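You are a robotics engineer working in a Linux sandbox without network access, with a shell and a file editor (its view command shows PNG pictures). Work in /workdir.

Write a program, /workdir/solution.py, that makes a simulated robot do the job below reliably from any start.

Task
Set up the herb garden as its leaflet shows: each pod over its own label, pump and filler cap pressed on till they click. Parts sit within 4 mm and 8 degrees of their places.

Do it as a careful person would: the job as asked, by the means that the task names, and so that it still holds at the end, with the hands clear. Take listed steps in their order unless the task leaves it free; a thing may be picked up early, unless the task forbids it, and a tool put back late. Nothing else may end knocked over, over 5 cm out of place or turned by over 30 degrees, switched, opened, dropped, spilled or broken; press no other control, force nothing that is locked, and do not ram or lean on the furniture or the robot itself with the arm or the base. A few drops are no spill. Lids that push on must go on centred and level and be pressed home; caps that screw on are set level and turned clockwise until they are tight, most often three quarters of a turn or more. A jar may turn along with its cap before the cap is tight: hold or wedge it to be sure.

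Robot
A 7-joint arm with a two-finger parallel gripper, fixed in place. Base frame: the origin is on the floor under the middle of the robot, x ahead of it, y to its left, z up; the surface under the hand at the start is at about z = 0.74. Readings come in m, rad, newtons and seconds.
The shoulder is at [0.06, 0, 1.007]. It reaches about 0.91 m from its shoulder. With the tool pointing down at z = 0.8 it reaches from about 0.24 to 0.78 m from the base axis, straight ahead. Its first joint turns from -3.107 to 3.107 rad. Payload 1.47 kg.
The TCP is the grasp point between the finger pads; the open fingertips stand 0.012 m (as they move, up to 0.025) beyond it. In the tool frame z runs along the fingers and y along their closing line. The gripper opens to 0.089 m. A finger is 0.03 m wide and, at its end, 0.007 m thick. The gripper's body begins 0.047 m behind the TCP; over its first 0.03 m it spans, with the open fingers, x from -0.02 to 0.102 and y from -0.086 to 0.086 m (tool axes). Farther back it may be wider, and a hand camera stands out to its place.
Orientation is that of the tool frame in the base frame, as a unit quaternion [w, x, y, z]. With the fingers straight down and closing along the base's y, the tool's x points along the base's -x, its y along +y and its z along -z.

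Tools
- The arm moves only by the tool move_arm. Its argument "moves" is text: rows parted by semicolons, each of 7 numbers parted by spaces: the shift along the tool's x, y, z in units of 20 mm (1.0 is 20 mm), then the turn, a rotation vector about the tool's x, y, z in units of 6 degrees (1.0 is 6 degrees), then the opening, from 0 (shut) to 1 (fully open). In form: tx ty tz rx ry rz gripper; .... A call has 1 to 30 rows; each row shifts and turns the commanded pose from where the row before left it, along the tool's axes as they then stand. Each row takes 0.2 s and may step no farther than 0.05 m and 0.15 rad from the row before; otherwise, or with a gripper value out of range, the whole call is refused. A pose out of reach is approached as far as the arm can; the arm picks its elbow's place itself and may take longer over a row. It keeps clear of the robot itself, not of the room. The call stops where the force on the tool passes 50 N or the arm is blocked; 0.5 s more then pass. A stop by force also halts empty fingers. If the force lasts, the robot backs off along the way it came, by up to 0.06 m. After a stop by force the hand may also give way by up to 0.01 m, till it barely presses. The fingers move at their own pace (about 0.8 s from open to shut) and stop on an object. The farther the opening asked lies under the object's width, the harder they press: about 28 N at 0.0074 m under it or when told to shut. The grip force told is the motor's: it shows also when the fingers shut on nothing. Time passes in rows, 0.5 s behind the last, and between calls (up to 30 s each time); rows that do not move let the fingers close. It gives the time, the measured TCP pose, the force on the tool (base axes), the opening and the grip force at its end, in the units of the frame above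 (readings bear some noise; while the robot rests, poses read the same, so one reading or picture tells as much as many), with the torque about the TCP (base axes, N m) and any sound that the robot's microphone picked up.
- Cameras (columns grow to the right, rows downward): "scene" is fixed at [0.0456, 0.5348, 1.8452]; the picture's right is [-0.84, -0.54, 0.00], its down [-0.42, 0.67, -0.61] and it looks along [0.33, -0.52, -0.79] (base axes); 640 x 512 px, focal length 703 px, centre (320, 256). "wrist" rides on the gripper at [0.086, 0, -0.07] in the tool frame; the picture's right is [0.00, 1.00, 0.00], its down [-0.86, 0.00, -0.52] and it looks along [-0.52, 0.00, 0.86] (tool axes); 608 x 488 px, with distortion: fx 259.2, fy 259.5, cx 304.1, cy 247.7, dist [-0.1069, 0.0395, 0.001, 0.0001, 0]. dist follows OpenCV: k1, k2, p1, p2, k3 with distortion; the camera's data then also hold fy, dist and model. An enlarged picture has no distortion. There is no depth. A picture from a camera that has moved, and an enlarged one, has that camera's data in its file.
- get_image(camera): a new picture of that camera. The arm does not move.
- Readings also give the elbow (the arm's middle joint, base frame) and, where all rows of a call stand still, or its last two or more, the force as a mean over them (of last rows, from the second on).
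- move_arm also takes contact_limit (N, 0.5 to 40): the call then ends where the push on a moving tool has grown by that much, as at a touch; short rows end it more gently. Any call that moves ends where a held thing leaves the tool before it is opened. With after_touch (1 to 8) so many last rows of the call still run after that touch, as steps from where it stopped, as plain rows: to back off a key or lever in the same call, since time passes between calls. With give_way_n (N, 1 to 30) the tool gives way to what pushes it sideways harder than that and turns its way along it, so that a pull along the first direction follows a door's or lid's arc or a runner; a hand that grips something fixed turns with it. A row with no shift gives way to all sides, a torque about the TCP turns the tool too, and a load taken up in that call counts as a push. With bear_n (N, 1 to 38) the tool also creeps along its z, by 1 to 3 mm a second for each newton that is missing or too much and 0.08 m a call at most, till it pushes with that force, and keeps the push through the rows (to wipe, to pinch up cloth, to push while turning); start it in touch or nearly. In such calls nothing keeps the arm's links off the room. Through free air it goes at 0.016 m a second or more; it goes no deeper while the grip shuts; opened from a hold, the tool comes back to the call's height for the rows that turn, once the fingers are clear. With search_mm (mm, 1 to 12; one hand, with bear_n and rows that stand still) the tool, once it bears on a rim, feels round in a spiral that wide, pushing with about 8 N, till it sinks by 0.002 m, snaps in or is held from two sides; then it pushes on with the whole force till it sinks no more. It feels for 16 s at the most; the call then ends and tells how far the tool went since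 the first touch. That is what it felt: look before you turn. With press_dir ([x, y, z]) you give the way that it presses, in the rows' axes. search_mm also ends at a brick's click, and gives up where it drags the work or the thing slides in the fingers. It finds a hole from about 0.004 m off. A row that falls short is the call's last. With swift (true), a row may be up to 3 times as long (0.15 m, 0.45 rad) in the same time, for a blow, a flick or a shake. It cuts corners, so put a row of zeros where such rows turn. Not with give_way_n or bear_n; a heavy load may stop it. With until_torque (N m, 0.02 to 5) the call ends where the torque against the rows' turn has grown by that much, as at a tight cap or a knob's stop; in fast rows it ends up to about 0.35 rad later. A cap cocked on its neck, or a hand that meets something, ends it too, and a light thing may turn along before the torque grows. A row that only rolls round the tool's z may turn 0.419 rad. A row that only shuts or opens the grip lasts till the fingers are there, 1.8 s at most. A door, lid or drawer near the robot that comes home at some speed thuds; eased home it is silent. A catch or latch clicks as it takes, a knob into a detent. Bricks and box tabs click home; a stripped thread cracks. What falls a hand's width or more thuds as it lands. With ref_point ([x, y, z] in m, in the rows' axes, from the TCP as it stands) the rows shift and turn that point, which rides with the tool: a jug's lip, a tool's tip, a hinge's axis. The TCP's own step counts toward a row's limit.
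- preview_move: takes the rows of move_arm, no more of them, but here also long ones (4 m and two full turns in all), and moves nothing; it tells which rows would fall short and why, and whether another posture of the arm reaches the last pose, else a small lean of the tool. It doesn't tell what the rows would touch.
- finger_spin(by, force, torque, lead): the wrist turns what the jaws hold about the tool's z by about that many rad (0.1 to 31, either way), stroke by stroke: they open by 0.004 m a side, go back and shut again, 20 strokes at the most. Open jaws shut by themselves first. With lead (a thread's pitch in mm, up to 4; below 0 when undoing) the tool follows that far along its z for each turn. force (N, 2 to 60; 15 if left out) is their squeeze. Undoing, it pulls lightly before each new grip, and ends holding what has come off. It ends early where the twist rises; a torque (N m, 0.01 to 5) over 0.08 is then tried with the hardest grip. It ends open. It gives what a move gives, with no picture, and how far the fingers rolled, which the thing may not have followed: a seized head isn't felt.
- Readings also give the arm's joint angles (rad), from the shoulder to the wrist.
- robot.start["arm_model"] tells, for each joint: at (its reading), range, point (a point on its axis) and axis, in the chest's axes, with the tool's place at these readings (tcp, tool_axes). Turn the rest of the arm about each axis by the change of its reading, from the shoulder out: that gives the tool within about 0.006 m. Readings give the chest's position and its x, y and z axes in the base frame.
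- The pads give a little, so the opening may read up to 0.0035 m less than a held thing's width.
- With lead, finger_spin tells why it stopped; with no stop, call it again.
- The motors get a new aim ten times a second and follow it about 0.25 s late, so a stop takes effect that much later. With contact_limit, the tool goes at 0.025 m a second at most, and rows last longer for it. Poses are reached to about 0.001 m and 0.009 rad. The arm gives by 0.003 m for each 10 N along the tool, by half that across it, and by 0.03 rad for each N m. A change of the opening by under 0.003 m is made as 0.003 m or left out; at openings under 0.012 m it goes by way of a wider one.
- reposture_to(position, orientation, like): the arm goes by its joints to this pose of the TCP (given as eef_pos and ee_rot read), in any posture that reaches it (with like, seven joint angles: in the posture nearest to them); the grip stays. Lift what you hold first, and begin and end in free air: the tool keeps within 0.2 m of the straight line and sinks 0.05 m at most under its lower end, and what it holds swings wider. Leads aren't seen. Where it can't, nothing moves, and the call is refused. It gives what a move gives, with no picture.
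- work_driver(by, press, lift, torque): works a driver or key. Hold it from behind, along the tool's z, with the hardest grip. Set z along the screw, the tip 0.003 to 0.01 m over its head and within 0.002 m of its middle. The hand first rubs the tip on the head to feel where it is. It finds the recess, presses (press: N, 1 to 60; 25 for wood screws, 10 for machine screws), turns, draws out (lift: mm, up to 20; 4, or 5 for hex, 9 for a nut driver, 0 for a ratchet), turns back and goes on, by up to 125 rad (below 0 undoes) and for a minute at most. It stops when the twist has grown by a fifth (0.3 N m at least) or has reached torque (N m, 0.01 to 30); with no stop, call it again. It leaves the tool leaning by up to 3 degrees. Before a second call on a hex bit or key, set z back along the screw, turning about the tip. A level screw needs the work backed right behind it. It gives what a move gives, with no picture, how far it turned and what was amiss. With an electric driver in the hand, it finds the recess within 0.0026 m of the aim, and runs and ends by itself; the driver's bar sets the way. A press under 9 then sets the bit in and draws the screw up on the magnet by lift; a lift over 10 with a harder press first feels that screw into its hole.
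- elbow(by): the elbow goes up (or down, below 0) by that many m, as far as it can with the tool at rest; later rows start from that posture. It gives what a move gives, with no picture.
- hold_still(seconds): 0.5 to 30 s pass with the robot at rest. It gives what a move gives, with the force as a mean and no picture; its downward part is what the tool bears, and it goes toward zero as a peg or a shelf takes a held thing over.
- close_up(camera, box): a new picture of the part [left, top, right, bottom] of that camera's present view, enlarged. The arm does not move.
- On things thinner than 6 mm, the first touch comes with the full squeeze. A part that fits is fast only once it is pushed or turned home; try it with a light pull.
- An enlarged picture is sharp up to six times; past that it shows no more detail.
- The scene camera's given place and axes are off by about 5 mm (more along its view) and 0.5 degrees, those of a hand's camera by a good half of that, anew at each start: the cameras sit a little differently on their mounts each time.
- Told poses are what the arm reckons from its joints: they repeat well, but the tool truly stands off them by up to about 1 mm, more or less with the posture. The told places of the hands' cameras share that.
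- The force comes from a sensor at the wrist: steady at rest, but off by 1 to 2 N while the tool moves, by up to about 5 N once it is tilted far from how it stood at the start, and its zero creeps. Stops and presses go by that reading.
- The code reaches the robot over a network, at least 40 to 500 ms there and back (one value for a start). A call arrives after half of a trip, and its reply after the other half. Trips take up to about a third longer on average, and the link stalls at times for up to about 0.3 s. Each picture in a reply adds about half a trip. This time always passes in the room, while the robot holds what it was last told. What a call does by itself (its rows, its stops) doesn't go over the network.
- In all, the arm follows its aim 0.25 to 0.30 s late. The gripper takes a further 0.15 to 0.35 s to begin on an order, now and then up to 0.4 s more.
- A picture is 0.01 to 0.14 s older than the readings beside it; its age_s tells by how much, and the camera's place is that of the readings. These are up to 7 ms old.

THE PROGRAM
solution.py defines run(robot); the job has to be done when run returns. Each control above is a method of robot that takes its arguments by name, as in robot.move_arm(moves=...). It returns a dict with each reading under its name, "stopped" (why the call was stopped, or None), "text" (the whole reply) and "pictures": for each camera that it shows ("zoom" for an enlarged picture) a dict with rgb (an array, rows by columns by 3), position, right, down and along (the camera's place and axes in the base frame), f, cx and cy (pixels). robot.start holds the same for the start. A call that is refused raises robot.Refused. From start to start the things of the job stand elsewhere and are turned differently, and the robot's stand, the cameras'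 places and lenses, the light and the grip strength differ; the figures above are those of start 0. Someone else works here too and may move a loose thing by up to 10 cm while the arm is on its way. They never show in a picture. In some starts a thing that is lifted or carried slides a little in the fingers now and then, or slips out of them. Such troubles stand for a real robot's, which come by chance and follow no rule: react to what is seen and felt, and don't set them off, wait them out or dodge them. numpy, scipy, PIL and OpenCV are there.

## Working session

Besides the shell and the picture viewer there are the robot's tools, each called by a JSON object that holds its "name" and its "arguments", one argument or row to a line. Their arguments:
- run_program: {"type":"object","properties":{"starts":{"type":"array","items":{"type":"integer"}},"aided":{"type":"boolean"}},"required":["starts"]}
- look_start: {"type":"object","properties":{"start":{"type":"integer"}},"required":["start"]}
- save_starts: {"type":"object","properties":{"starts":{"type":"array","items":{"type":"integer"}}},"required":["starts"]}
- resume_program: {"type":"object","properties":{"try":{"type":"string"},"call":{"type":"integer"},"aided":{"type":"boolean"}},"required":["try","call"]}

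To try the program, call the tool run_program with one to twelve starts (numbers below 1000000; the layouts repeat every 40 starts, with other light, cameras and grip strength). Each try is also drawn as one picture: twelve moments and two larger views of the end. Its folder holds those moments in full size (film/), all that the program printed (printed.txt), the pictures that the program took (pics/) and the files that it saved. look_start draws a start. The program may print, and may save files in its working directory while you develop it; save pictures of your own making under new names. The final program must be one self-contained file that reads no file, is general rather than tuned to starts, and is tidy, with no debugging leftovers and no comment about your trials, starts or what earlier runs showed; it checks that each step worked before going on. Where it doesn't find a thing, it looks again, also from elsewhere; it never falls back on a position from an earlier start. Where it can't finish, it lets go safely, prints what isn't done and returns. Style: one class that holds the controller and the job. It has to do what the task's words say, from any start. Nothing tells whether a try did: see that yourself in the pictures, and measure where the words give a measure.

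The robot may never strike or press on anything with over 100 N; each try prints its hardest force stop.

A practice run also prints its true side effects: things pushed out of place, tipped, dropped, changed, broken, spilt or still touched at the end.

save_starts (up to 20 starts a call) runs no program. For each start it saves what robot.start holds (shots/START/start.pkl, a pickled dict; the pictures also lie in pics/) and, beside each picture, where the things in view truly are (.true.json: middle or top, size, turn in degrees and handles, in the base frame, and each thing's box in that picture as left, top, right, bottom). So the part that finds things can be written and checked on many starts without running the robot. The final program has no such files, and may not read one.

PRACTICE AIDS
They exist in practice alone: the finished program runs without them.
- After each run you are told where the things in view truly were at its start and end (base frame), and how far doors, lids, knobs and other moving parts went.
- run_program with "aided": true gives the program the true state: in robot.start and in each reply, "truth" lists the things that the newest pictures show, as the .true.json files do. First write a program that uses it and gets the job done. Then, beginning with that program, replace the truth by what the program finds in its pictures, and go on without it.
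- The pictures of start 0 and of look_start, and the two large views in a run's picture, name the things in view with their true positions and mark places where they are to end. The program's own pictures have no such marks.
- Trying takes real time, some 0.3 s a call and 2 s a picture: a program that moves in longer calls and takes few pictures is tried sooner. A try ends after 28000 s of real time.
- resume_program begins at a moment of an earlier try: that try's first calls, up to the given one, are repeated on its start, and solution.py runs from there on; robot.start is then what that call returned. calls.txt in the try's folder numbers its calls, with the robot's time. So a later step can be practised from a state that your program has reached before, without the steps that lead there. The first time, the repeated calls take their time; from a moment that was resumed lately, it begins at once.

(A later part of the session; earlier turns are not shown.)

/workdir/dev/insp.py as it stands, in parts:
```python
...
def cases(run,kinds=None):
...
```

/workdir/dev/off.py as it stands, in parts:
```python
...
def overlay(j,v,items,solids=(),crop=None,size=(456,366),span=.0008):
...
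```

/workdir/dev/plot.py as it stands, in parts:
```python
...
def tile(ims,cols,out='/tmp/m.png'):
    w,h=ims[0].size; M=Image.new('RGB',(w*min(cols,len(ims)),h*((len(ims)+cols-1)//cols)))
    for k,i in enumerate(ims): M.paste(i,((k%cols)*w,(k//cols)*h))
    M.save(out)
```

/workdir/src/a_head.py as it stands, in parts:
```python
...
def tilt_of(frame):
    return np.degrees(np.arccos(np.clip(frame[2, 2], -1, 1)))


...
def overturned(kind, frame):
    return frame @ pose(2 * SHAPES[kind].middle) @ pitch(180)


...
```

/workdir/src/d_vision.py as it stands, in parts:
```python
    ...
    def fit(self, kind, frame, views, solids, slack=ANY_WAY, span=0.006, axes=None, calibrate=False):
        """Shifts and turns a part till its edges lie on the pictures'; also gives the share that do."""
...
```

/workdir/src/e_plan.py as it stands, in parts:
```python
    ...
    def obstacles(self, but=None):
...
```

{"name": "run_program", "arguments": {
  "starts": [41,43,44,45,47,48,52,53,55,58,59,51],
  "aided": true
}}

```text
start 41: the program ran to its end; ended at 2287 s after 843 calls; force stops 1, the hardest at 71 N; side effects: none; picture: runs/025_start41/film.png
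truly, at the start (base frame, m): level float middle [0.366, -0.516, 0.787], turned 25.0 degrees; planter deck middle [0.317, -0.154, 0.761], turned 89.0 degrees; grow basket middle [0.214, 0.165, 0.773], turned -71.0 degrees; basil pod middle [0.528, 0.098, 0.775], turned -90.0 degrees; sprouting dome middle [0.213, 0.016, 0.764], turned 155.0 degrees; grow basket middle [0.632, 0.188, 0.761], turned 78.0 degrees; sage pod middle [0.439, 0.017, 0.775], turned 40.0 degrees; sprouting dome middle [0.34, 0.045, 0.764], turned -77.0 degrees; grow basket middle [0.47, 0.13, 0.773], turned -90.0 degrees; dill pod middle [0.577, 0.022, 0.775], turned -79.0 degrees; sprouting dome middle [0.35, 0.138, 0.764], turned 95.0 degrees; lamp post middle [0.358, -0.37, 0.843], turned -90.0 degrees; grow lamp middle [0.511, -0.479, 0.762], turned -48.0 degrees; water pump middle [0.228, -0.361, 0.766], turned 24.0 degrees; filler cap middle [0.297, -0.398, 0.756], turned -137.0 degrees; planter tank middle [0.475, -0.17, 0.778], turned -90.0 degrees
truly, at the end (base frame, m): level float middle [0.484, -0.286, 0.795], turned -156.0 degrees; planter deck middle [0.459, -0.17, 0.813], turned -90.0 degrees; grow basket middle [0.46, -0.215, 0.793], turned -58.0 degrees; basil pod middle [0.46, -0.074, 0.799], turned -104.0 degrees; sprouting dome middle [0.459, -0.144, 0.825], turned -160.0 degrees; grow basket middle [0.46, -0.143, 0.793], turned -139.0 degrees; sage pod middle [0.46, -0.145, 0.799], turned 61.0 degrees; sprouting dome middle [0.459, -0.074, 0.825], turned -152.0 degrees; grow basket middle [0.46, -0.074, 0.793], turned -45.0 degrees; dill pod middle [0.46, -0.214, 0.799], turned -164.0 degrees; sprouting dome middle [0.46, -0.215, 0.825], turned -90.0 degrees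; lamp post middle [0.358, -0.37, 0.843], turned -90.0 degrees; grow lamp middle [0.511, -0.479, 0.762], turned -48.0 degrees; filler cap middle [0.259, -0.49, 0.756], turned -25.0 degrees; egg cup middle [0.503, -0.64, 0.762], turned -90.0 degrees; boiled egg middle [0.503, -0.721, 0.771], turned -90.0 degrees
Looking again: the pump has moved.
Looking again: the arm did not get there (left the tool).
Looking again: the arm did not get there (left the tool).
Looking again: the arm did not get there (left the tool).
Looking again: the arm did not get there (left the tool).
Looking again: the arm did not get there (left the tool).
Looking again: the cap does not go in.
Stopped: a part does not stay in its place. Not in place: post, lamp, cap.

start 43: the program ran to its end; ended at 1592 s after 568 calls; force stops 0; side effects: none; picture: runs/025_start43/film.png
truly, at the start (base frame, m): level float middle [0.405, -0.641, 0.749], turned -179.0 degrees; planter deck middle [0.383, -0.22, 0.761], turned -90.0 degrees; grow basket middle [0.513, -0.009, 0.773], turned 130.0 degrees; basil pod middle [0.674, 0.113, 0.775], turned -173.0 degrees; sprouting dome middle [0.323, 0.015, 0.764], turned 145.0 degrees; grow basket middle [0.364, 0.1, 0.773], turned 46.0 degrees; sage pod middle [0.725, 0.06, 0.754], turned 89.0 degrees; sprouting dome middle [0.416, 0.005, 0.764], turned 124.0 degrees; grow basket middle [0.53, 0.078, 0.773], turned -117.0 degrees; dill pod middle [0.719, -0.181, 0.766], turned -72.0 degrees; sprouting dome middle [0.615, 0.028, 0.764], turned -5.0 degrees; lamp post middle [0.458, -0.42, 0.843], turned -90.0 degrees; grow lamp middle [0.568, -0.489, 0.762], turned 0.0 degrees; water pump middle [0.367, -0.44, 0.766], turned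 22.0 degrees; filler cap middle [0.332, -0.503, 0.756], turned -78.0 degrees; garden kit board middle [0.498, -0.22, 0.756], turned -90.0 degrees
truly, at the end (base frame, m): level float middle [0.584, -0.336, 0.795], turned 150.0 degrees; planter deck middle [0.559, -0.22, 0.813], turned -90.0 degrees; grow basket middle [0.558, -0.125, 0.793], turned -110.0 degrees; basil pod middle [0.559, -0.125, 0.799], turned -116.0 degrees; sprouting dome middle [0.56, -0.264, 0.825], turned -46.0 degrees; grow basket middle [0.559, -0.265, 0.793], turned 16.0 degrees; sage pod middle [0.558, -0.193, 0.799], turned 0.0 degrees; sprouting dome middle [0.559, -0.194, 0.825], turned -86.0 degrees; grow basket middle [0.558, -0.194, 0.793], turned 69.0 degrees; dill pod middle [0.56, -0.266, 0.799], turned 80.0 degrees; sprouting dome middle [0.559, -0.125, 0.825], turned -170.0 degrees; lamp post middle [0.629, -0.22, 0.865], turned 0.0 degrees; grow lamp middle [0.589, -0.22, 0.951], turned -90.0 degrees; filler cap middle [0.539, -0.332, 0.814], turned -168.0 degrees; planter tank middle [0.576, -0.22, 0.778], turned -90.0 degrees; garden kit board middle [0.498, -0.22, 0.756], turned -90.0 degrees
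Looking again: the hand met something by the basket.
Looking again: the arm did not get there (left the tool).
Looking again: the dill is not where it was.
Looking again: the arm did not get there (left the tool).
The herb garden is set up.

start 44: the program ran to its end; ended at 1631 s after 608 calls; force stops 0; side effects: none; picture: runs/025_start44/film.png
truly, at the start (base frame, m): level float middle [0.316, -0.519, 0.787], turned 30.0 degrees; planter deck middle [0.383, -0.17, 0.761], turned -90.0 degrees; grow basket middle [0.314, 0.147, 0.773], turned -115.0 degrees; basil pod middle [0.684, 0.011, 0.775], turned -127.0 degrees; sprouting dome middle [0.368, 0.065, 0.764], turned -90.0 degrees; grow basket middle [0.452, 0.164, 0.773], turned -90.0 degrees; sage pod middle [0.457, 0.006, 0.775], turned -99.0 degrees; sprouting dome middle [0.453, 0.065, 0.764], turned -90.0 degrees; grow basket middle [0.538, 0.15, 0.773], turned -90.0 degrees; dill pod middle [0.724, 0.161, 0.754], turned -93.0 degrees; sprouting dome middle [0.58, 0.038, 0.764], turned -9.0 degrees; lamp post middle [0.458, -0.37, 0.843], turned -90.0 degrees; grow lamp middle [0.568, -0.439, 0.762], turned 0.0 degrees; water pump middle [0.312, -0.352, 0.766], turned -58.0 degrees; filler cap middle [0.437, -0.537, 0.756], turned 160.0 degrees; garden kit board middle [0.498, -0.17, 0.756], turned -90.0 degrees
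truly, at the end (base frame, m): planter deck middle [0.558, -0.171, 0.813], turned -90.0 degrees; grow basket middle [0.558, -0.216, 0.793], turned 125.0 degrees; basil pod middle [0.558, -0.076, 0.799], turned -114.0 degrees; sprouting dome middle [0.557, -0.216, 0.825], turned 120.0 degrees; grow basket middle [0.558, -0.146, 0.793], turned -105.0 degrees; sage pod middle [0.558, -0.146, 0.799], turned -85.0 degrees; sprouting dome middle [0.558, -0.147, 0.825], turned -15.0 degrees; grow basket middle [0.558, -0.076, 0.793], turned -138.0 degrees; dill pod middle [0.558, -0.217, 0.799], turned 45.0 degrees; sprouting dome middle [0.557, -0.076, 0.825], turned -129.0 degrees; lamp post middle [0.629, -0.17, 0.865], turned 0.0 degrees; grow lamp middle [0.589, -0.17, 0.951], turned -90.0 degrees; filler cap middle [0.538, -0.283, 0.814], turned -109.0 degrees; planter tank middle [0.576, -0.17, 0.778], turned -90.0 degrees; garden kit board middle [0.498, -0.17, 0.756], turned -90.0 degrees
Looking again: the arm did not get there (left the tool).
Looking again: the arm did not get there (left the tool).
Looking again: the arm did not get there (left the tool).
Looking again: the arm did not get there (left the tool).
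Looking again: the arm did not get there (left the tool).
The herb garden is set up.

start 45: the program ran to its end; ended at 2020 s after 722 calls; force stops 0; side effects: none; picture: runs/025_start45/film.png
truly, at the start (base frame, m): level float middle [0.277, -0.362, 0.787], turned -128.0 degrees; planter deck middle [0.333, -0.12, 0.761], turned -90.0 degrees; grow basket middle [0.564, 0.098, 0.773], turned 178.0 degrees; basil pod middle [0.672, 0.058, 0.764], turned 72.0 degrees; sprouting dome middle [0.331, 0.074, 0.764], turned 83.0 degrees; grow basket middle [0.282, 0.189, 0.773], turned 69.0 degrees; sage pod middle [0.665, -0.139, 0.756], turned 92.0 degrees; sprouting dome middle [0.403, 0.218, 0.764], turned -127.0 degrees; grow basket middle [0.677, 0.133, 0.761], turned 85.0 degrees; dill pod middle [0.592, 0.229, 0.775], turned 87.0 degrees; sprouting dome middle [0.488, 0.115, 0.764], turned -90.0 degrees; lamp post middle [0.408, -0.32, 0.843], turned -90.0 degrees; grow lamp middle [0.56, -0.404, 0.762], turned -172.0 degrees; water pump middle [0.27, -0.304, 0.766], turned 15.0 degrees; filler cap middle [0.354, -0.4, 0.756], turned 33.0 degrees; folded yellow t-shirt middle [0.404, 0.39, 0.771], turned -89.0 degrees
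truly, at the end (base frame, m): level float middle [0.534, -0.236, 0.795], turned 60.0 degrees; planter deck middle [0.509, -0.12, 0.813], turned -90.0 degrees; grow basket middle [0.51, -0.024, 0.793], turned 72.0 degrees; basil pod middle [0.51, -0.024, 0.799], turned -45.0 degrees; sprouting dome middle [0.51, -0.094, 0.825], turned 102.0 degrees; grow basket middle [0.509, -0.165, 0.793], turned -112.0 degrees; sage pod middle [0.511, -0.095, 0.799], turned -44.0 degrees; sprouting dome middle [0.509, -0.165, 0.825], turned -71.0 degrees; grow basket middle [0.509, -0.095, 0.793], turned -12.0 degrees; dill pod middle [0.51, -0.166, 0.799], turned -138.0 degrees; sprouting dome middle [0.51, -0.024, 0.825], turned 165.0 degrees; lamp post middle [0.579, -0.12, 0.865], turned -90.0 degrees; grow lamp middle [0.539, -0.121, 0.951], turned -90.0 degrees; filler cap middle [0.489, -0.232, 0.814], turned 94.0 degrees; planter tank middle [0.526, -0.12, 0.778], turned -90.0 degrees; garden kit board middle [0.448, -0.12, 0.756], turned -90.0 degrees
Looking again: the arm did not get there (left the tool).
Looking again: the arm did not get there (left the tool).
Looking again: the arm did not get there (left the tool).
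Looking again: the arm did not get there (left the tool).
Looking again: the arm did not get there (left the tool).
Looking again: the arm did not get there (left the tool).
The herb garden is set up.

start 47: the program ran to its end; ended at 2102 s after 650 calls; force stops 0; side effects: none; picture: runs/025_start47/film.png
truly, at the start (base frame, m): level float middle [0.332, -0.369, 0.787], turned 26.0 degrees; planter deck middle [0.333, -0.07, 0.761], turned -90.0 degrees; grow basket middle [0.274, 0.251, 0.773], turned -5.0 degrees; basil pod middle [0.679, 0.299, 0.754], turned 97.0 degrees; sprouting dome middle [0.321, 0.123, 0.764], turned -27.0 degrees; grow basket middle [0.387, 0.27, 0.773], turned -176.0 degrees; sage pod middle [0.69, 0.218, 0.754], turned -116.0 degrees; sprouting dome middle [0.455, 0.129, 0.764], turned -50.0 degrees; grow basket middle [0.488, 0.25, 0.773], turned -90.0 degrees; dill pod middle [0.627, 0.183, 0.775], turned -179.0 degrees; sprouting dome middle [0.566, 0.202, 0.764], turned 102.0 degrees; lamp post middle [0.408, -0.27, 0.843], turned -90.0 degrees; grow lamp middle [0.489, -0.376, 0.762], turned -171.0 degrees; water pump middle [0.637, -0.166, 0.766], turned -66.0 degrees; filler cap middle [0.271, -0.372, 0.756], turned -92.0 degrees; planter tank middle [0.525, -0.07, 0.778], turned -90.0 degrees
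truly, at the end (base frame, m): planter deck middle [0.509, -0.07, 0.813], turned -90.0 degrees; grow basket middle [0.509, -0.116, 0.793], turned -51.0 degrees; basil pod middle [0.511, 0.022, 0.799], turned 45.0 degrees; sprouting dome middle [0.509, -0.045, 0.825], turned 168.0 degrees; grow basket middle [0.509, -0.045, 0.793], turned 138.0 degrees; sage pod middle [0.509, -0.046, 0.799], turned 99.0 degrees; sprouting dome middle [0.51, 0.023, 0.825], turned -155.0 degrees; grow basket middle [0.51, 0.024, 0.793], turned 30.0 degrees; sprouting dome middle [0.51, -0.116, 0.825], turned -62.0 degrees; lamp post middle [0.408, -0.27, 0.843], turned -90.0 degrees; grow lamp middle [0.489, -0.376, 0.762], turned -171.0 degrees; filler cap middle [0.43, 0.21, 0.756], turned 13.0 degrees; clothespin middle [0.583, 0.36, 0.749], turned 2.0 degrees; folded yellow t-shirt middle [0.404, 0.44, 0.771], turned -89.0 degrees; folded yellow t-shirt middle [0.403, 0.432, 0.75], turned -91.0 degrees; planter tank middle [0.526, -0.07, 0.778], turned -90.0 degrees
Looking again: the arm did not get there (left the tool).
Looking again: the arm did not get there (left the tool).
Looking again: the arm did not get there (left the tool).
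Looking again: the arm did not get there (left the tool).
Stopped: a part does not stay in its place. Not in place: post, lamp, cap.

start 48: the program ran to its end; ended at 1443 s after 410 calls; force stops 0; side effects: none; picture: runs/025_start48/film.png
truly, at the start (base frame, m): level float middle [0.313, -0.454, 0.787], turned 64.0 degrees; planter deck middle [0.283, -0.22, 0.761], turned -90.0 degrees; grow basket middle [0.272, 0.119, 0.773], turned 127.0 degrees; basil pod middle [0.577, -0.017, 0.775], turned -127.0 degrees; sprouting dome middle [0.274, -0.003, 0.764], turned 12.0 degrees; grow basket middle [0.353, 0.1, 0.773], turned -90.0 degrees; sage pod middle [0.366, -0.254, 0.775], turned 166.0 degrees; sprouting dome middle [0.353, 0.015, 0.764], turned -90.0 degrees; grow basket middle [0.438, 0.1, 0.773], turned -90.0 degrees; dill pod middle [0.505, 0.076, 0.775], turned 92.0 degrees; sprouting dome middle [0.46, -0.018, 0.764], turned -6.0 degrees; lamp post middle [0.358, -0.42, 0.843], turned -90.0 degrees; grow lamp middle [0.495, -0.522, 0.762], turned -111.0 degrees; water pump middle [0.268, -0.42, 0.766], turned -90.0 degrees; filler cap middle [0.222, -0.583, 0.756], turned -26.0 degrees; planter tank middle [0.475, -0.22, 0.778], turned -90.0 degrees
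truly, at the end (base frame, m): level float middle [0.421, -0.311, 0.766], turned 178.0 degrees; planter deck middle [0.283, -0.22, 0.761], turned -90.0 degrees; grow basket middle [0.272, 0.119, 0.773], turned 127.0 degrees; basil pod middle [0.577, -0.017, 0.775], turned -127.0 degrees; sprouting dome middle [0.274, -0.003, 0.764], turned 12.0 degrees; grow basket middle [0.353, 0.1, 0.773], turned -90.0 degrees; sage pod middle [0.366, -0.254, 0.775], turned 166.0 degrees; sprouting dome middle [0.353, 0.015, 0.764], turned -90.0 degrees; grow basket middle [0.438, 0.1, 0.773], turned -90.0 degrees; dill pod middle [0.505, 0.076, 0.775], turned 92.0 degrees; sprouting dome middle [0.46, -0.018, 0.764], turned -6.0 degrees; lamp post middle [0.358, -0.42, 0.843], turned -90.0 degrees; grow lamp middle [0.495, -0.522, 0.762], turned -111.0 degrees; water pump middle [0.44, -0.315, 0.774], turned -15.0 degrees; filler cap middle [0.222, -0.583, 0.756], turned -26.0 degrees; planter tank middle [0.476, -0.22, 0.778], turned -90.0 degrees
Looking again: the arm did not get there (left the tool).
Looking again: no float is to be seen.
Looking again: the hand cannot get at the float.
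Looking again: the hand cannot get at the float.
Looking again: the hand cannot get at the float.
Looking again: the hand cannot get at the float.
Looking again: the hand cannot get at the float.
Looking again: the hand cannot get at the float.
Looking again: the hand cannot get at the float.
Looking again: the hand cannot get at the float.
Looking again: the hand cannot get at the float.
Looking again: the hand cannot get at the float.
Stopped: the hand cannot get at the float. Not in place: post, deck, lamp, cap, float, basil, sage, dill, dome, dome, dome, basket, basket, basket.

start 52: the program ran to its end; ended at 3112 s after 1181 calls; force stops 0; side effects: none; picture: runs/025_start52/film.png
truly, at the start (base frame, m): level float middle [0.296, -0.391, 0.787], turned 150.0 degrees; planter deck middle [0.283, -0.17, 0.761], turned -90.0 degrees; grow basket middle [0.217, 0.16, 0.773], turned -111.0 degrees; basil pod middle [0.542, 0.157, 0.775], turned -19.0 degrees; sprouting dome middle [0.216, 0.059, 0.764], turned 19.0 degrees; grow basket middle [0.353, 0.15, 0.773], turned -90.0 degrees; sage pod middle [0.676, 0.136, 0.767], turned -125.0 degrees; sprouting dome middle [0.308, 0.058, 0.764], turned -93.0 degrees; grow basket middle [0.465, 0.126, 0.773], turned 11.0 degrees; dill pod middle [0.586, 0.03, 0.775], turned -126.0 degrees; sprouting dome middle [0.426, 0.037, 0.764], turned 46.0 degrees; lamp post middle [0.358, -0.37, 0.843], turned -90.0 degrees; grow lamp middle [0.468, -0.439, 0.762], turned 0.0 degrees; water pump middle [0.368, -0.323, 0.766], turned -11.0 degrees; filler cap middle [0.513, -0.547, 0.754], turned 80.0 degrees; clothespin middle [0.533, 0.26, 0.749], turned 2.0 degrees
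truly, at the end (base frame, m): level float middle [0.485, -0.287, 0.795], turned 150.0 degrees; planter deck middle [0.458, -0.17, 0.813], turned -90.0 degrees; grow basket middle [0.458, -0.214, 0.793], turned -109.0 degrees; basil pod middle [0.458, -0.076, 0.799], turned 72.0 degrees; sprouting dome middle [0.458, -0.214, 0.825], turned -54.0 degrees; grow basket middle [0.458, -0.145, 0.793], turned -31.0 degrees; sage pod middle [0.458, -0.146, 0.799], turned 134.0 degrees; sprouting dome middle [0.457, -0.146, 0.825], turned 29.0 degrees; grow basket middle [0.458, -0.075, 0.793], turned 62.0 degrees; dill pod middle [0.458, -0.215, 0.799], turned -21.0 degrees; sprouting dome middle [0.457, -0.075, 0.825], turned -12.0 degrees; lamp post middle [0.53, -0.17, 0.865], turned 0.0 degrees; grow lamp middle [0.507, -0.34, 0.802], turned -2.0 degrees; filler cap middle [0.437, -0.282, 0.814], turned 149.0 degrees; folded yellow t-shirt middle [0.354, 0.34, 0.771], turned -89.0 degrees; folded yellow t-shirt middle [0.353, 0.332, 0.75], turned -91.0 degrees
Looking again: the arm did not get there (left the tool).
Looking again: the arm did not get there (left the tool).
Looking again: the arm did not get there (left the tool).
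Looking again: the fingers missed the basket.
Looking again: the arm did not get there (left the tool).
Looking again: the arm did not get there (stopped in row 12: the held thing left the tool; the commanded pose is now the measured one).
Looking again: the arm did not get there (left the tool).
Looking again: the arm did not get there (stopped in row 13: the held thing left the tool; the commanded pose is now the measured one).
Looking again: the arm did not get there (stopped in row 23: the held thing left the tool; the commanded pose is now the measured one).
Looking again: the arm did not get there (left the tool).
Looking again: the arm did not get there (left the tool).
Looking again: the lamp is not where it was.
Looking again: the lamp is not where it was.
Looking again: the lamp is not where it was.
Looking again: the hand cannot get at the lamp.
Looking again: the lamp is not where it was.
Looking again: the lamp is not where it was.
Looking again: the lamp is not where it was.
Looking again: the lamp is not where it was.
Looking again: the lamp is not where it was.
Looking again: the lamp is not where it was.
Looking again: the lamp is not where it was.
Stopped: the lamp is not where it was. Not in place: lamp.

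start 53: the program ran to its end; ended at 1398 s after 455 calls; force stops 0; side effects: none; picture: runs/025_start53/film.png
truly, at the start (base frame, m): level float middle [0.217, -0.493, 0.749], turned 0.0 degrees; planter deck middle [0.283, -0.07, 0.761], turned -90.0 degrees; grow basket middle [0.229, 0.204, 0.773], turned 96.0 degrees; basil pod middle [0.369, -0.047, 0.775], turned -17.0 degrees; sprouting dome middle [0.229, 0.126, 0.764], turned 135.0 degrees; grow basket middle [0.353, 0.25, 0.773], turned -90.0 degrees; sage pod middle [0.614, 0.147, 0.758], turned -42.0 degrees; sprouting dome middle [0.377, 0.18, 0.764], turned 158.0 degrees; grow basket middle [0.472, 0.208, 0.773], turned 97.0 degrees; dill pod middle [0.428, 0.11, 0.775], turned 169.0 degrees; sprouting dome middle [0.596, 0.247, 0.762], turned -31.0 degrees; lamp post middle [0.358, -0.27, 0.843], turned -90.0 degrees; grow lamp middle [0.502, -0.355, 0.762], turned 99.0 degrees; water pump middle [0.285, -0.252, 0.766], turned -135.0 degrees; filler cap middle [0.27, -0.402, 0.756], turned -124.0 degrees; planter tank middle [0.475, -0.07, 0.778], turned -90.0 degrees
truly, at the end (base frame, m): level float middle [0.46, -0.165, 0.766], turned 0.0 degrees; planter deck middle [0.283, -0.07, 0.761], turned -90.0 degrees; grow basket middle [0.229, 0.204, 0.773], turned 96.0 degrees; basil pod middle [0.369, -0.047, 0.775], turned -17.0 degrees; sprouting dome middle [0.229, 0.126, 0.764], turned 135.0 degrees; grow basket middle [0.353, 0.25, 0.773], turned -90.0 degrees; sage pod middle [0.614, 0.147, 0.758], turned -43.0 degrees; sprouting dome middle [0.377, 0.18, 0.764], turned 158.0 degrees; grow basket middle [0.472, 0.208, 0.773], turned 97.0 degrees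; dill pod middle [0.428, 0.11, 0.775], turned 169.0 degrees; sprouting dome middle [0.596, 0.247, 0.762], turned -31.0 degrees; lamp post middle [0.358, -0.27, 0.843], turned -90.0 degrees; grow lamp middle [0.502, -0.355, 0.762], turned 99.0 degrees; water pump middle [0.44, -0.165, 0.774], turned -90.0 degrees; planter tank middle [0.476, -0.07, 0.778], turned -90.0 degrees; garden kit board middle [0.398, -0.07, 0.756], turned -90.0 degrees
Looking again: the arm did not get there (left the tool).
Looking again: the float is not where it was.
Looking again: the float is not where it was.
Looking again: the hand cannot get at the float.
Looking again: the hand cannot get at the float.
Looking again: the hand cannot get at the float.
Looking again: the hand cannot get at the float.
Looking again: the hand cannot get at the float.
Looking again: the hand cannot get at the float.
Looking again: the hand cannot get at the float.
Looking again: the hand cannot get at the float.
Looking again: the hand cannot get at the float.
Stopped: the hand cannot get at the float. Not in place: post, deck, lamp, cap, float, basil, sage, dill, dome, dome, dome, basket, basket, basket.

start 55: the program ran to its end; ended at 1191 s after 498 calls; force stops 0; side effects: none; picture: runs/025_start55/film.png
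truly, at the start (base frame, m): level float middle [0.318, -0.53, 0.787], turned -33.0 degrees; planter deck middle [0.283, -0.17, 0.761], turned -90.0 degrees; grow basket middle [0.242, 0.151, 0.773], turned 145.0 degrees; basil pod middle [0.639, 0.1, 0.767], turned 62.0 degrees; sprouting dome middle [0.268, 0.065, 0.764], turned -90.0 degrees; grow basket middle [0.353, 0.15, 0.773], turned -90.0 degrees; sage pod middle [0.542, 0.011, 0.775], turned 160.0 degrees; sprouting dome middle [0.353, 0.065, 0.764], turned -90.0 degrees; grow basket middle [0.438, 0.15, 0.773], turned -90.0 degrees; dill pod middle [0.502, 0.151, 0.775], turned -161.0 degrees; sprouting dome middle [0.427, 0.076, 0.764], turned -74.0 degrees; lamp post middle [0.358, -0.37, 0.843], turned -90.0 degrees; grow lamp middle [0.504, -0.446, 0.762], turned -169.0 degrees; water pump middle [0.261, -0.347, 0.766], turned -176.0 degrees; filler cap middle [0.316, -0.402, 0.756], turned -101.0 degrees; planter tank middle [0.475, -0.17, 0.778], turned -90.0 degrees
truly, at the end (base frame, m): level float middle [0.484, -0.286, 0.795], turned -91.0 degrees; planter deck middle [0.459, -0.17, 0.813], turned -90.0 degrees; grow basket middle [0.459, -0.215, 0.793], turned 18.0 degrees; basil pod middle [0.459, -0.075, 0.799], turned 108.0 degrees; sprouting dome middle [0.46, -0.215, 0.825], turned -114.0 degrees; grow basket middle [0.459, -0.145, 0.793], turned 105.0 degrees; sage pod middle [0.459, -0.146, 0.799], turned -165.0 degrees; sprouting dome middle [0.459, -0.145, 0.825], turned -120.0 degrees; grow basket middle [0.46, -0.075, 0.793], turned -90.0 degrees; dill pod middle [0.459, -0.216, 0.799], turned 58.0 degrees; sprouting dome middle [0.459, -0.075, 0.825], turned -13.0 degrees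; lamp post middle [0.529, -0.17, 0.865], turned 180.0 degrees; grow lamp middle [0.489, -0.17, 0.95], turned -90.0 degrees; filler cap middle [0.439, -0.282, 0.814], turned 64.0 degrees; planter tank middle [0.476, -0.17, 0.778], turned -90.0 degrees; garden kit board middle [0.398, -0.17, 0.756], turned -90.0 degrees
Looking again: the arm did not get there (left the tool).
Looking again: the arm did not get there (left the tool).
The herb garden is set up.

start 58: the program ran to its end; ended at 2223 s after 815 calls; force stops 0; side effects: none; picture: runs/025_start58/film.png
truly, at the start (base frame, m): level float middle [0.479, -0.397, 0.787], turned 109.0 degrees; planter deck middle [0.433, -0.12, 0.761], turned -90.0 degrees; grow basket middle [0.428, 0.196, 0.773], turned 56.0 degrees; basil pod middle [0.73, -0.077, 0.775], turned -8.0 degrees; sprouting dome middle [0.377, 0.093, 0.764], turned -105.0 degrees; grow basket middle [0.627, 0.1, 0.773], turned 66.0 degrees; sage pod middle [0.472, 0.114, 0.775], turned 17.0 degrees; sprouting dome middle [0.579, 0.185, 0.764], turned -129.0 degrees; grow basket middle [0.656, 0.215, 0.773], turned 174.0 degrees; dill pod middle [0.783, 0.174, 0.767], turned 145.0 degrees; sprouting dome middle [0.548, 0.085, 0.764], turned -4.0 degrees; lamp post middle [0.508, -0.32, 0.843], turned -90.0 degrees; grow lamp middle [0.658, -0.372, 0.762], turned 162.0 degrees; water pump middle [0.521, -0.031, 0.766], turned 82.0 degrees; filler cap middle [0.608, -0.497, 0.754], turned -73.0 degrees
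truly, at the end (base frame, m): planter deck middle [0.608, -0.119, 0.813], turned -90.0 degrees; grow basket middle [0.609, -0.163, 0.793], turned 9.0 degrees; basil pod middle [0.609, -0.025, 0.799], turned -10.0 degrees; sprouting dome middle [0.609, -0.164, 0.825], turned 123.0 degrees; grow basket middle [0.609, -0.024, 0.793], turned 125.0 degrees; sage pod middle [0.608, -0.093, 0.799], turned -78.0 degrees; sprouting dome middle [0.607, -0.094, 0.825], turned 136.0 degrees; grow basket middle [0.607, -0.094, 0.793], turned -92.0 degrees; dill pod middle [0.609, -0.164, 0.799], turned -151.0 degrees; sprouting dome middle [0.609, -0.024, 0.825], turned 162.0 degrees; lamp post middle [0.609, -0.202, 0.901], turned 13.0 degrees; grow lamp middle [0.658, -0.372, 0.762], turned 162.0 degrees; filler cap middle [0.588, -0.231, 0.814], turned -147.0 degrees; breakfast tray middle [0.488, -0.755, 0.749], turned -90.0 degrees; boiled egg middle [0.653, -0.671, 0.771], turned -90.0 degrees; egg cup middle [0.653, -0.59, 0.762], turned -90.0 degrees
Looking again: the arm did not get there (left the tool).
Looking again: the arm did not get there (left the tool).
Looking again: the arm did not get there (left the tool).
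Looking again: the arm did not get there (left the tool).
Looking again: the arm did not get there (left the tool).
Looking again: the post is not where it was.
Looking again: the post is not where it was.
Looking again: the post is not where it was.
Looking again: the post is not where it was.
Looking again: the post is not where it was.
Looking again: the post is not where it was.
Looking again: the post is not where it was.
Looking again: the post is not where it was.
Looking again: the post is not where it was.
Looking again: the post is not where it was.
Looking again: the post is not where it was.
Stopped: the post is not where it was. Not in place: post, lamp.

start 59: the program ran to its end; ended at 1377 s after 571 calls; force stops 0; side effects: none; picture: runs/025_start59/film.png
truly, at the start (base frame, m): level float middle [0.561, -0.574, 0.787], turned 157.0 degrees; planter deck middle [0.433, -0.22, 0.761], turned -90.0 degrees; grow basket middle [0.418, 0.1, 0.773], turned -90.0 degrees; basil pod middle [0.708, 0.031, 0.775], turned 12.0 degrees; sprouting dome middle [0.397, -0.01, 0.764], turned -126.0 degrees; grow basket middle [0.503, 0.1, 0.773], turned -90.0 degrees; sage pod middle [0.515, -0.192, 0.775], turned 166.0 degrees; sprouting dome middle [0.503, 0.015, 0.764], turned -90.0 degrees; grow basket middle [0.588, 0.1, 0.773], turned -90.0 degrees; dill pod middle [0.643, 0.024, 0.775], turned -79.0 degrees; sprouting dome middle [0.678, 0.096, 0.764], turned 3.0 degrees; lamp post middle [0.508, -0.42, 0.843], turned -90.0 degrees; grow lamp middle [0.618, -0.489, 0.762], turned 0.0 degrees; water pump middle [0.419, -0.439, 0.766], turned 72.0 degrees; filler cap middle [0.464, -0.567, 0.756], turned -129.0 degrees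; folded yellow t-shirt middle [0.504, 0.29, 0.771], turned -89.0 degrees
truly, at the end (base frame, m): level float middle [0.634, -0.336, 0.795], turned 174.0 degrees; planter deck middle [0.609, -0.221, 0.813], turned -90.0 degrees; grow basket middle [0.609, -0.266, 0.793], turned 60.0 degrees; basil pod middle [0.608, -0.125, 0.799], turned 82.0 degrees; sprouting dome middle [0.609, -0.196, 0.825], turned -125.0 degrees; grow basket middle [0.609, -0.196, 0.793], turned -102.0 degrees; sage pod middle [0.609, -0.196, 0.799], turned 16.0 degrees; sprouting dome middle [0.609, -0.125, 0.825], turned 0.0 degrees; grow basket middle [0.609, -0.126, 0.793], turned -31.0 degrees; dill pod middle [0.609, -0.266, 0.799], turned 135.0 degrees; sprouting dome middle [0.609, -0.266, 0.825], turned -86.0 degrees; lamp post middle [0.679, -0.22, 0.865], turned 0.0 degrees; grow lamp middle [0.639, -0.22, 0.95], turned -90.0 degrees; filler cap middle [0.588, -0.333, 0.814], turned -160.0 degrees; planter tank middle [0.626, -0.22, 0.778], turned -90.0 degrees; garden kit board middle [0.548, -0.22, 0.756], turned -90.0 degrees
Looking again: the arm did not get there (left the tool).
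Looking again: the fingers missed the basket.
Looking again: the arm did not get there (left the tool).
Looking again: the arm did not get there (left the tool).
Looking again: the arm did not get there (left the tool).
The herb garden is set up.

start 51: the program ran to its end; ended at 901 s after 261 calls; force stops 0; side effects: none; picture: runs/025_start51/film.png
truly, at the start (base frame, m): level float middle [0.48, -0.539, 0.787], turned 64.0 degrees; planter deck middle [0.448, -0.279, 0.761], turned 100.0 degrees; grow basket middle [0.392, 0.039, 0.773], turned 98.0 degrees; basil pod middle [0.772, -0.144, 0.754], turned -90.0 degrees; sprouting dome middle [0.406, -0.061, 0.764], turned 93.0 degrees; grow basket middle [0.503, 0.05, 0.773], turned -90.0 degrees; sage pod middle [0.678, -0.064, 0.775], turned -90.0 degrees; sprouting dome middle [0.523, -0.064, 0.764], turned -143.0 degrees; grow basket middle [0.61, 0.024, 0.773], turned 51.0 degrees; dill pod middle [0.724, 0.076, 0.775], turned 77.0 degrees; sprouting dome middle [0.751, -0.023, 0.761], turned 167.0 degrees; lamp post middle [0.508, -0.47, 0.843], turned -90.0 degrees; grow lamp middle [0.662, -0.547, 0.762], turned -42.0 degrees; water pump middle [0.359, -0.468, 0.766], turned -179.0 degrees; filler cap middle [0.368, -0.571, 0.756], turned -22.0 degrees; folded yellow t-shirt middle [0.504, 0.24, 0.771], turned -89.0 degrees
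truly, at the end (base frame, m): level float middle [0.48, -0.539, 0.787], turned 64.0 degrees; planter deck middle [0.448, -0.279, 0.761], turned 100.0 degrees; grow basket middle [0.392, 0.039, 0.773], turned 98.0 degrees; basil pod middle [0.772, -0.144, 0.754], turned -90.0 degrees; sprouting dome middle [0.406, -0.061, 0.764], turned 93.0 degrees; grow basket middle [0.503, 0.05, 0.773], turned -90.0 degrees; sage pod middle [0.678, -0.064, 0.775], turned -90.0 degrees; sprouting dome middle [0.523, -0.064, 0.764], turned -143.0 degrees; grow basket middle [0.61, 0.024, 0.773], turned 51.0 degrees; dill pod middle [0.724, 0.076, 0.775], turned 77.0 degrees; sprouting dome middle [0.751, -0.023, 0.761], turned 167.0 degrees; lamp post middle [0.508, -0.47, 0.843], turned -90.0 degrees; grow lamp middle [0.662, -0.547, 0.762], turned -42.0 degrees; water pump middle [0.628, -0.102, 0.763], turned -100.0 degrees; filler cap middle [0.368, -0.571, 0.756], turned -22.0 degrees; planter tank middle [0.625, -0.27, 0.778], turned -90.0 degrees
Looking again: the arm did not get there (left the tool).
Looking again: the pump did not come up.
Looking again: the pump did not come up.
Looking again: the arm did not get there (stopped in row 24: the held thing left the tool; the commanded pose is now the measured one).
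Stopped: the arm did not get there (stopped in row 24: the held thing left the tool; the commanded pose is now the measured one). Not in place: post, deck, lamp, cap, float, basil, sage, dill, dome, dome, dome, basket, basket, basket, pump.
```

```bash
cd /workdir; for s in 41 47; do echo "### $s"; sed -n '/== cap/,$p' runs/025_start$s/log.txt | grep -v "elbow\|leaflet\|owner\|find [^c]" | tr -s ' ' | cut -c1-130; done
```

```text
### 41
== cap call 567 sim 1536s real 3220s cpu 621s
 inspect cap ['q0.78 s0.88'] e[ 0.1 0.6 -0.6] t0.6/0 call 571
 plan 1.5 (0.0, 1)
 took s 0.91 w 0.0312 16.6 call 577
 HEARD thud call 579
 DROPPED cap 12 46 [ 0.315 -0.383 0.988] call 580
 !!SETBACK the arm did not get there (left the tool) call 580
 find cap q0.72 e[0.9 0.2 1.6] t8.6/180
 inspect cap ['q0.63 s0.75', 'q0.66 s0.91'] e[ 0.4 0.2 -1. ] t178.8/180 call 609
 plan inf False
 detour inf False
 detour 35.6 (np.float64(9.34), 1, 179)
 took s 0.9 w 0.0308 16.9 call 614
 inspect cap ['q0.64 s0.96'] e[-0.2 0.4 -0.4] t178.4/180 call 622
 plan inf False
 detour inf False
 detour 35.5 (np.float64(9.33), 0, 178)
 took s 0.95 w 0.0319 18.3 call 627
 inspect cap ['q0.67 s0.93'] e[ 0.5 0.4 -0.4] t178.9/180 call 635
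 plan inf False
 detour inf False
 detour 35.6 (np.float64(9.35), 0, 179)
 took s 0.95 w 0.0319 18.1 call 640
 inspect cap ['q0.69 s0.83'] e[0.8 0.6 1.4] t2.2/180 call 648
 plan 1.3 (0.0, 2)
 took s 0.79 w 0.0319 18.7 call 653
 grip s 0.6 e[ 0.4 -0. -1.4] t0.5/178 vs plan [0.3 0.2 0.6] [-0. 0.3 0. ]
 down to 9.2 F [-0.4 -0.4 0.3]
 down to 8.8 F [-0.9 -0.2 0.5]
 grip s 0.6 e[-0.5 -0.6 -1.1] t1.9/179 vs plan [0.2 0.1 0.9] [0. 2.3 0. ]
 down to 8.6 F [-0.4 0. -0.1]
 down to 8.7 F [-1. 0.2 0.6]
 grip s 0.6 e[-0.3 -0.8 -0.5] t1.3/179 vs plan [ 0.1 -0.1 1.1] [-0. 3.6 0. ]
 down to 8.4 F [-0.9 -0.1 0.7]
 down to 8.5 F [-0.8 0. 0.4]
 grip s 0.62 e[-0.4 0.3 -1.5] t1.0/179 vs plan [-0. 0.1 0.3] [-0. 4.7 0. ]
 down to 9.2 F [-0.4 -0.2 0.1]
 down to 9.0 F [-0.8 -0.1 0.1]
 grip s 0.56 e[-0.4 -0.1 -0.7] t1.9/180 vs plan [-0.2 0.2 1.1] [0. 6.7 0. ]
 down to 8.7 F [-0.7 0.1 0. ]
 down to 8.4 F [-0.6 -0.6 0.3]
 grip s 0.58 e[-0.1 0.4 -1. ] t1.4/180 vs plan [-0.2 0.1 1.2] [0. 8. 0.]
 down to 8.5 F [-1. 0.1 0.3]
 down to 8.4 F [-0.5 0.1 0.2]
 grip s 0.52 e[-0.1 -0.1 -1. ] t1.6/179 vs plan [-0.3 0. 1.1] [0.1 9.8 0. ]
 down to 8.6 F [-0.6 -0.1 0.2]
 down to 8.6 F [-1.1 0. 0.3]
 grip s 0.5 e[-0.5 0. -0.2] t0.6/178 vs plan [-0.4 0. 1.6] [ 0.2 10.3 0. ]
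 down to 8.5 F [-1. -0.2 0.3]
 down to 7.8 F [-0.8 -0.5 0.1]
 !!SETBACK the cap does not go in call 717
 find cap q0.73 e[0.8 0.7 0.8] t9.2/180
 inspect cap ['q0.65 s0.77', 'q0.69 s0.95'] e[ 0.5 0.7 -0.8] t178.4/180 call 752
 plan inf False
 detour inf False
 detour 35.5 (np.float64(9.35), 0, 178)
 took s 0.92 w 0.0308 16.2 call 759
 inspect cap ['q0.64 s0.96'] e[ 0.1 0.2 -0.6] t178.6/180 call 767
 plan inf False
 detour inf False
 detour 35.5 (np.float64(9.35), 0, 179)
 took s 0.91 w 0.0308 18.7 call 772
 inspect cap ['q0.65 s0.96'] e[ 0.5 0.7 -0.6] t178.5/180 call 780
 plan inf False
 detour inf False
 detour 35.5 (np.float64(9.35), 0, 178)
 took s 0.93 w 0.0315 18.0 call 785
 inspect cap ['q0.66 s0.94'] e[ 0.6 -0.1 -0.2] t177.8/180 call 793
 plan inf False
 detour inf False
 detour 35.4 (np.float64(9.35), 0, 178)
 took s 0.94 w 0.0315 18.4 call 798
 inspect cap ['q0.68 s0.95'] e[ 0.1 0.2 -0.9] t178.5/180 call 806
 plan inf False
 detour inf False
 detour 35.5 (np.float64(9.34), 0, 178)
 took s 0.89 w 0.0308 18.7 call 811
 inspect cap ['q0.65 s0.95'] e[ 0.5 0.4 -1. ] t179.6/180 call 819
 plan inf False
 detour inf False
 detour 35.7 (np.float64(9.34), 0, 180)
 took s 0.91 w 0.0315 18.5 call 824
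 inspect cap ['q0.67 s0.95'] e[-0. -0.1 -0.7] t179.8/180 call 832
 plan inf False
 detour inf False
 detour 35.7 (np.float64(9.34), 0, 180)
 took s 0.94 w 0.0315 18.9 call 837
end call 843 4228s
### 47
== cap call 461 sim 1379s real 2633s cpu 405s
 inspect cap ['q0.83 s0.90'] e[ 0.1 0.1 -0.4] t0.4/0 call 467
 plan 1.5 (0.0, 0)
 took s 0.89 w 0.032 18.6 call 472
 HEARD thud call 474
 DROPPED cap 16 26 [ 0.417 -0.246 0.988] call 475
 !!SETBACK the arm did not get there (left the tool) call 475
 find cap q0.71 e[ 0.4 -0.7 1.7] t6.9/180
 inspect cap ['q0.62 s0.75', 'q0.64 s0.91'] e[ 0.5 0.1 -0.8] t178.8/180 call 506
 plan inf False
 detour inf False
 detour 35.7 (np.float64(9.34), 0, 179)
 took s 0.89 w 0.0317 18.4 call 511
 inspect cap ['q0.68 s0.93'] e[-0.3 0.4 0. ] t178.7/180 call 520
 plan inf False
 detour inf False
 detour 35.6 (np.float64(9.34), 0, 179)
 took s 0.89 w 0.0312 18.2 call 525
 inspect cap ['q0.66 s0.94'] e[ 0.2 -0.6 -0.8] t178.8/180 call 533
 plan inf False
 detour inf False
 detour 35.9 (np.float64(11.69), 0, 179)
 took s 0.91 w 0.032 17.5 call 538
 inspect cap ['q0.67 s0.92'] e[-0.1 0.1 0.1] t179.0/180 call 546
 plan inf False
 detour inf False
 detour 35.6 (np.float64(9.34), 0, 179)
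 took s 0.92 w 0.0312 18.8 call 551
 inspect cap ['q0.67 s0.95'] e[-0.2 0.7 -0.5] t178.5/180 call 559
 plan inf False
 detour inf False
 detour 35.6 (np.float64(9.34), 0, 179)
 took s 0.92 w 0.0317 17.8 call 565
 inspect cap ['q0.66 s0.95'] e[-0.7 -0.3 -0.2] t177.9/180 call 573
 plan inf False
 detour inf False
 detour 35.5 (np.float64(9.34), 0, 178)
 took s 0.95 w 0.0317 18.4 call 578
 inspect cap ['q0.66 s0.93'] e[-0. 0.5 -0.9] t179.1/180 call 586
 plan inf False
 detour inf False
 detour 36.0 (np.float64(11.69), 0, 179)
 took s 0.94 w 0.0317 18.9 call 591
 inspect cap ['q0.69 s0.94'] e[-0.8 -0.3 -0.9] t178.1/180 call 599
 plan inf False
 detour inf False
 detour 35.9 (np.float64(11.69), 0, 178)
 took s 0.94 w 0.0317 17.8 call 604
 inspect cap ['q0.70 s0.94'] e[-0.6 -0.5 -0.7] t177.8/180 call 612
 plan inf False
 detour inf False
 detour 35.5 (np.float64(9.35), 0, 178)
 took s 0.91 w 0.032 18.3 call 617
 inspect cap ['q0.67 s0.94'] e[ 0. 0.2 -0.8] t178.4/180 call 625
 plan inf False
 detour inf False
 detour 35.9 (np.float64(11.69), 0, 178)
 took s 0.94 w 0.0317 17.8 call 630
 inspect cap ['q0.69 s0.94'] e[ 0. -0.5 -0.3] t177.9/180 call 638
 plan inf False
 detour inf False
 detour 35.5 (np.float64(9.35), 0, 178)
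 took s 0.85 w 0.0312 18.4 call 644
end call 650 3672s
```

```bash
cd /workdir; grep -B8 -A6 "stop: .*force" runs/025_start41/log.txt | tr -s ' ' | cut -c1-150; cat > /tmp/t44.py <<'E'
exec(open('/workdir/dev/insp.py').read())
import os
ims=[]
for run in ['025_start41','025_start47']+sorted(os.path.basename(r) for r in glob.glob('/workdir/runs/024_*')):
    for j,part,vs,t,c in cases(run,('cap',)):
        if c>660: continue
        solids=j.obstacles(part); j.step=None; out=[]
        f0,_=j.fit('cap',part.frame,vs,solids)
        for f in sorted([f0,overturned('cap',f0)],key=tilt_of):
            f,s=max([j.fit('cap',f,vs,solids,span=sp) for sp in (.0025,.006)],key=lambda x:x[1]); out.append(f't{tilt_of(f):.0f} s{s:.2f}')
        print(run[4:],c,t['tilt'],*out,end=' | ')
        if c in (571,648,609) and run=='025_start41': ims+=[overlay(j,v,[('cap',f0)],crop=2.5,size=(300,240)) for v in vs]
tile(ims,3)
E
python /tmp/t44.py
```

```text
 owner s 0.79 e[-0.5 0.3 -0.5] t0.0/0 yaw-0.1
== deck call 188 sim 502s real 1609s cpu 304s
 inspect deck ['q0.98 s0.98'] e[ 0.4 0.5 -0.3] t0.1/0 yaw0.0 call 192
 plan 1.6 (0.6, 0)
 elbow [-0.42 -0.93 -1.14 2.74 -0.15 1.11 -1.7 ] -> [-1.76 -0.48 0.05 1.87 0.66 2.13 -2. ] call 194
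 took s 0.95 w 0.0068 28.0 call 199
 DROPPED deck 12 31 [ 0.349 -0.155 0.902] call 202
 !!SETBACK the arm did not get there (left the tool) call 202
 stop: stopped in row 15: the force on the tool passed its limit at 71 N (the [-1.8, 0.8, 5.5] call 203 ['put_down']
 elbow [-1.43 -0.62 0.93 2.6 0.58 1.02 -2.48] -> [-0.42 -0.36 -0.02 1.66 -0.01 1.83 -2. ] call 207
 elbow [-0.87 -0.77 0.63 2.58 -0.26 0.94 1.38] -> [-0.05 -0.54 0.02 1.99 -0.68 1.59 1.5 ] call 214
 elbow [ 0.45 -0.06 -0.73 1.87 0.25 1.51 -1.87] -> [-0.29 0.12 -0.03 1.16 0.31 2.05 -1.76] call 227
 leaflet [ 0.192 0.03 -0.008] -1.5 views 10
 find post q0.92 e[ 0.1 -0.1 -0.6] t0.0/0 yaw0.0
 find deck q0.79 e[ 0.7 0.4 -1. ] t17.1/17 yaw-2.0
start41 571 0 t1 s0.88 t179 s0.70 | start41 609 180 t4 s0.75 t179 s0.91 | start41 622 180 t2 s0.80 t178 s0.96 | start41 635 180 t3 s0.79 t179 s0.93 | start41 648 180 t2 s0.83 t179 s0.95 | start47 467 0 t0 s0.90 t179 s0.69 | start47 506 180 t4 s0.76 t179 s0.92 | start47 520 180 t2 s0.70 t179 s0.93 | start47 533 180 t2 s0.77 t179 s0.94 | start47 546 180 t2 s0.66 t179 s0.92 | start47 559 180 t2 s0.80 t179 s0.95 | start47 573 180 t2 s0.74 t178 s0.95 | start47 586 180 t4 s0.77 t179 s0.94 | start47 599 180 t2 s0.72 t178 s0.95 | start47 612 180 t3 s0.73 t178 s0.94 | start47 625 180 t3 s0.79 t178 s0.94 | start47 638 180 t3 s0.74 t178 s0.94 | start0 299 0 t1 s0.87 t178 s0.68 | start0 327 0 t0 s0.83 t179 s0.70 | start11 324 0 t0 s0.87 t180 s0.69 | start11 352 0 t0 s0.88 t179 s0.70 | start14 367 0 t0 s0.88 t179 s0.73 | start14 387 0 t0 s0.88 t180 s0.69 | start16 359 27 t27 s0.91 t153 s0.70 | start16 413 0 t0 s0.87 t179 s0.69 | start17 313 0 t0 s0.89 t180 s0.69 | start17 333 0 t0 s0.85 t180 s0.68 | start18 300 23 t30 s0.58 t146 s0.57 | start18 358 0 t0 s0.84 t180 s0.68 | start19 313 0 t0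 s0.91 t180 s0.67 | start19 336 0 t0 s0.83 t179 s0.68 | start42 344 26 t26 s0.91 t154 s0.69 | start42 372 0 t1 s0.87 t180 s0.66 | start50 348 0 t0 s0.94 t180 s0.77 | start50 374 0 t0 s0.86 t179 s0.70 | start6 516 0 t0 s0.95 t180 s0.77 | start6 538 0 t0 s0.86 t179 s0.71 | start9 327 19 t40 s0.50 t159 s0.50 | start9 351 0 t0 s0.87 t179 s0.68 | 
```

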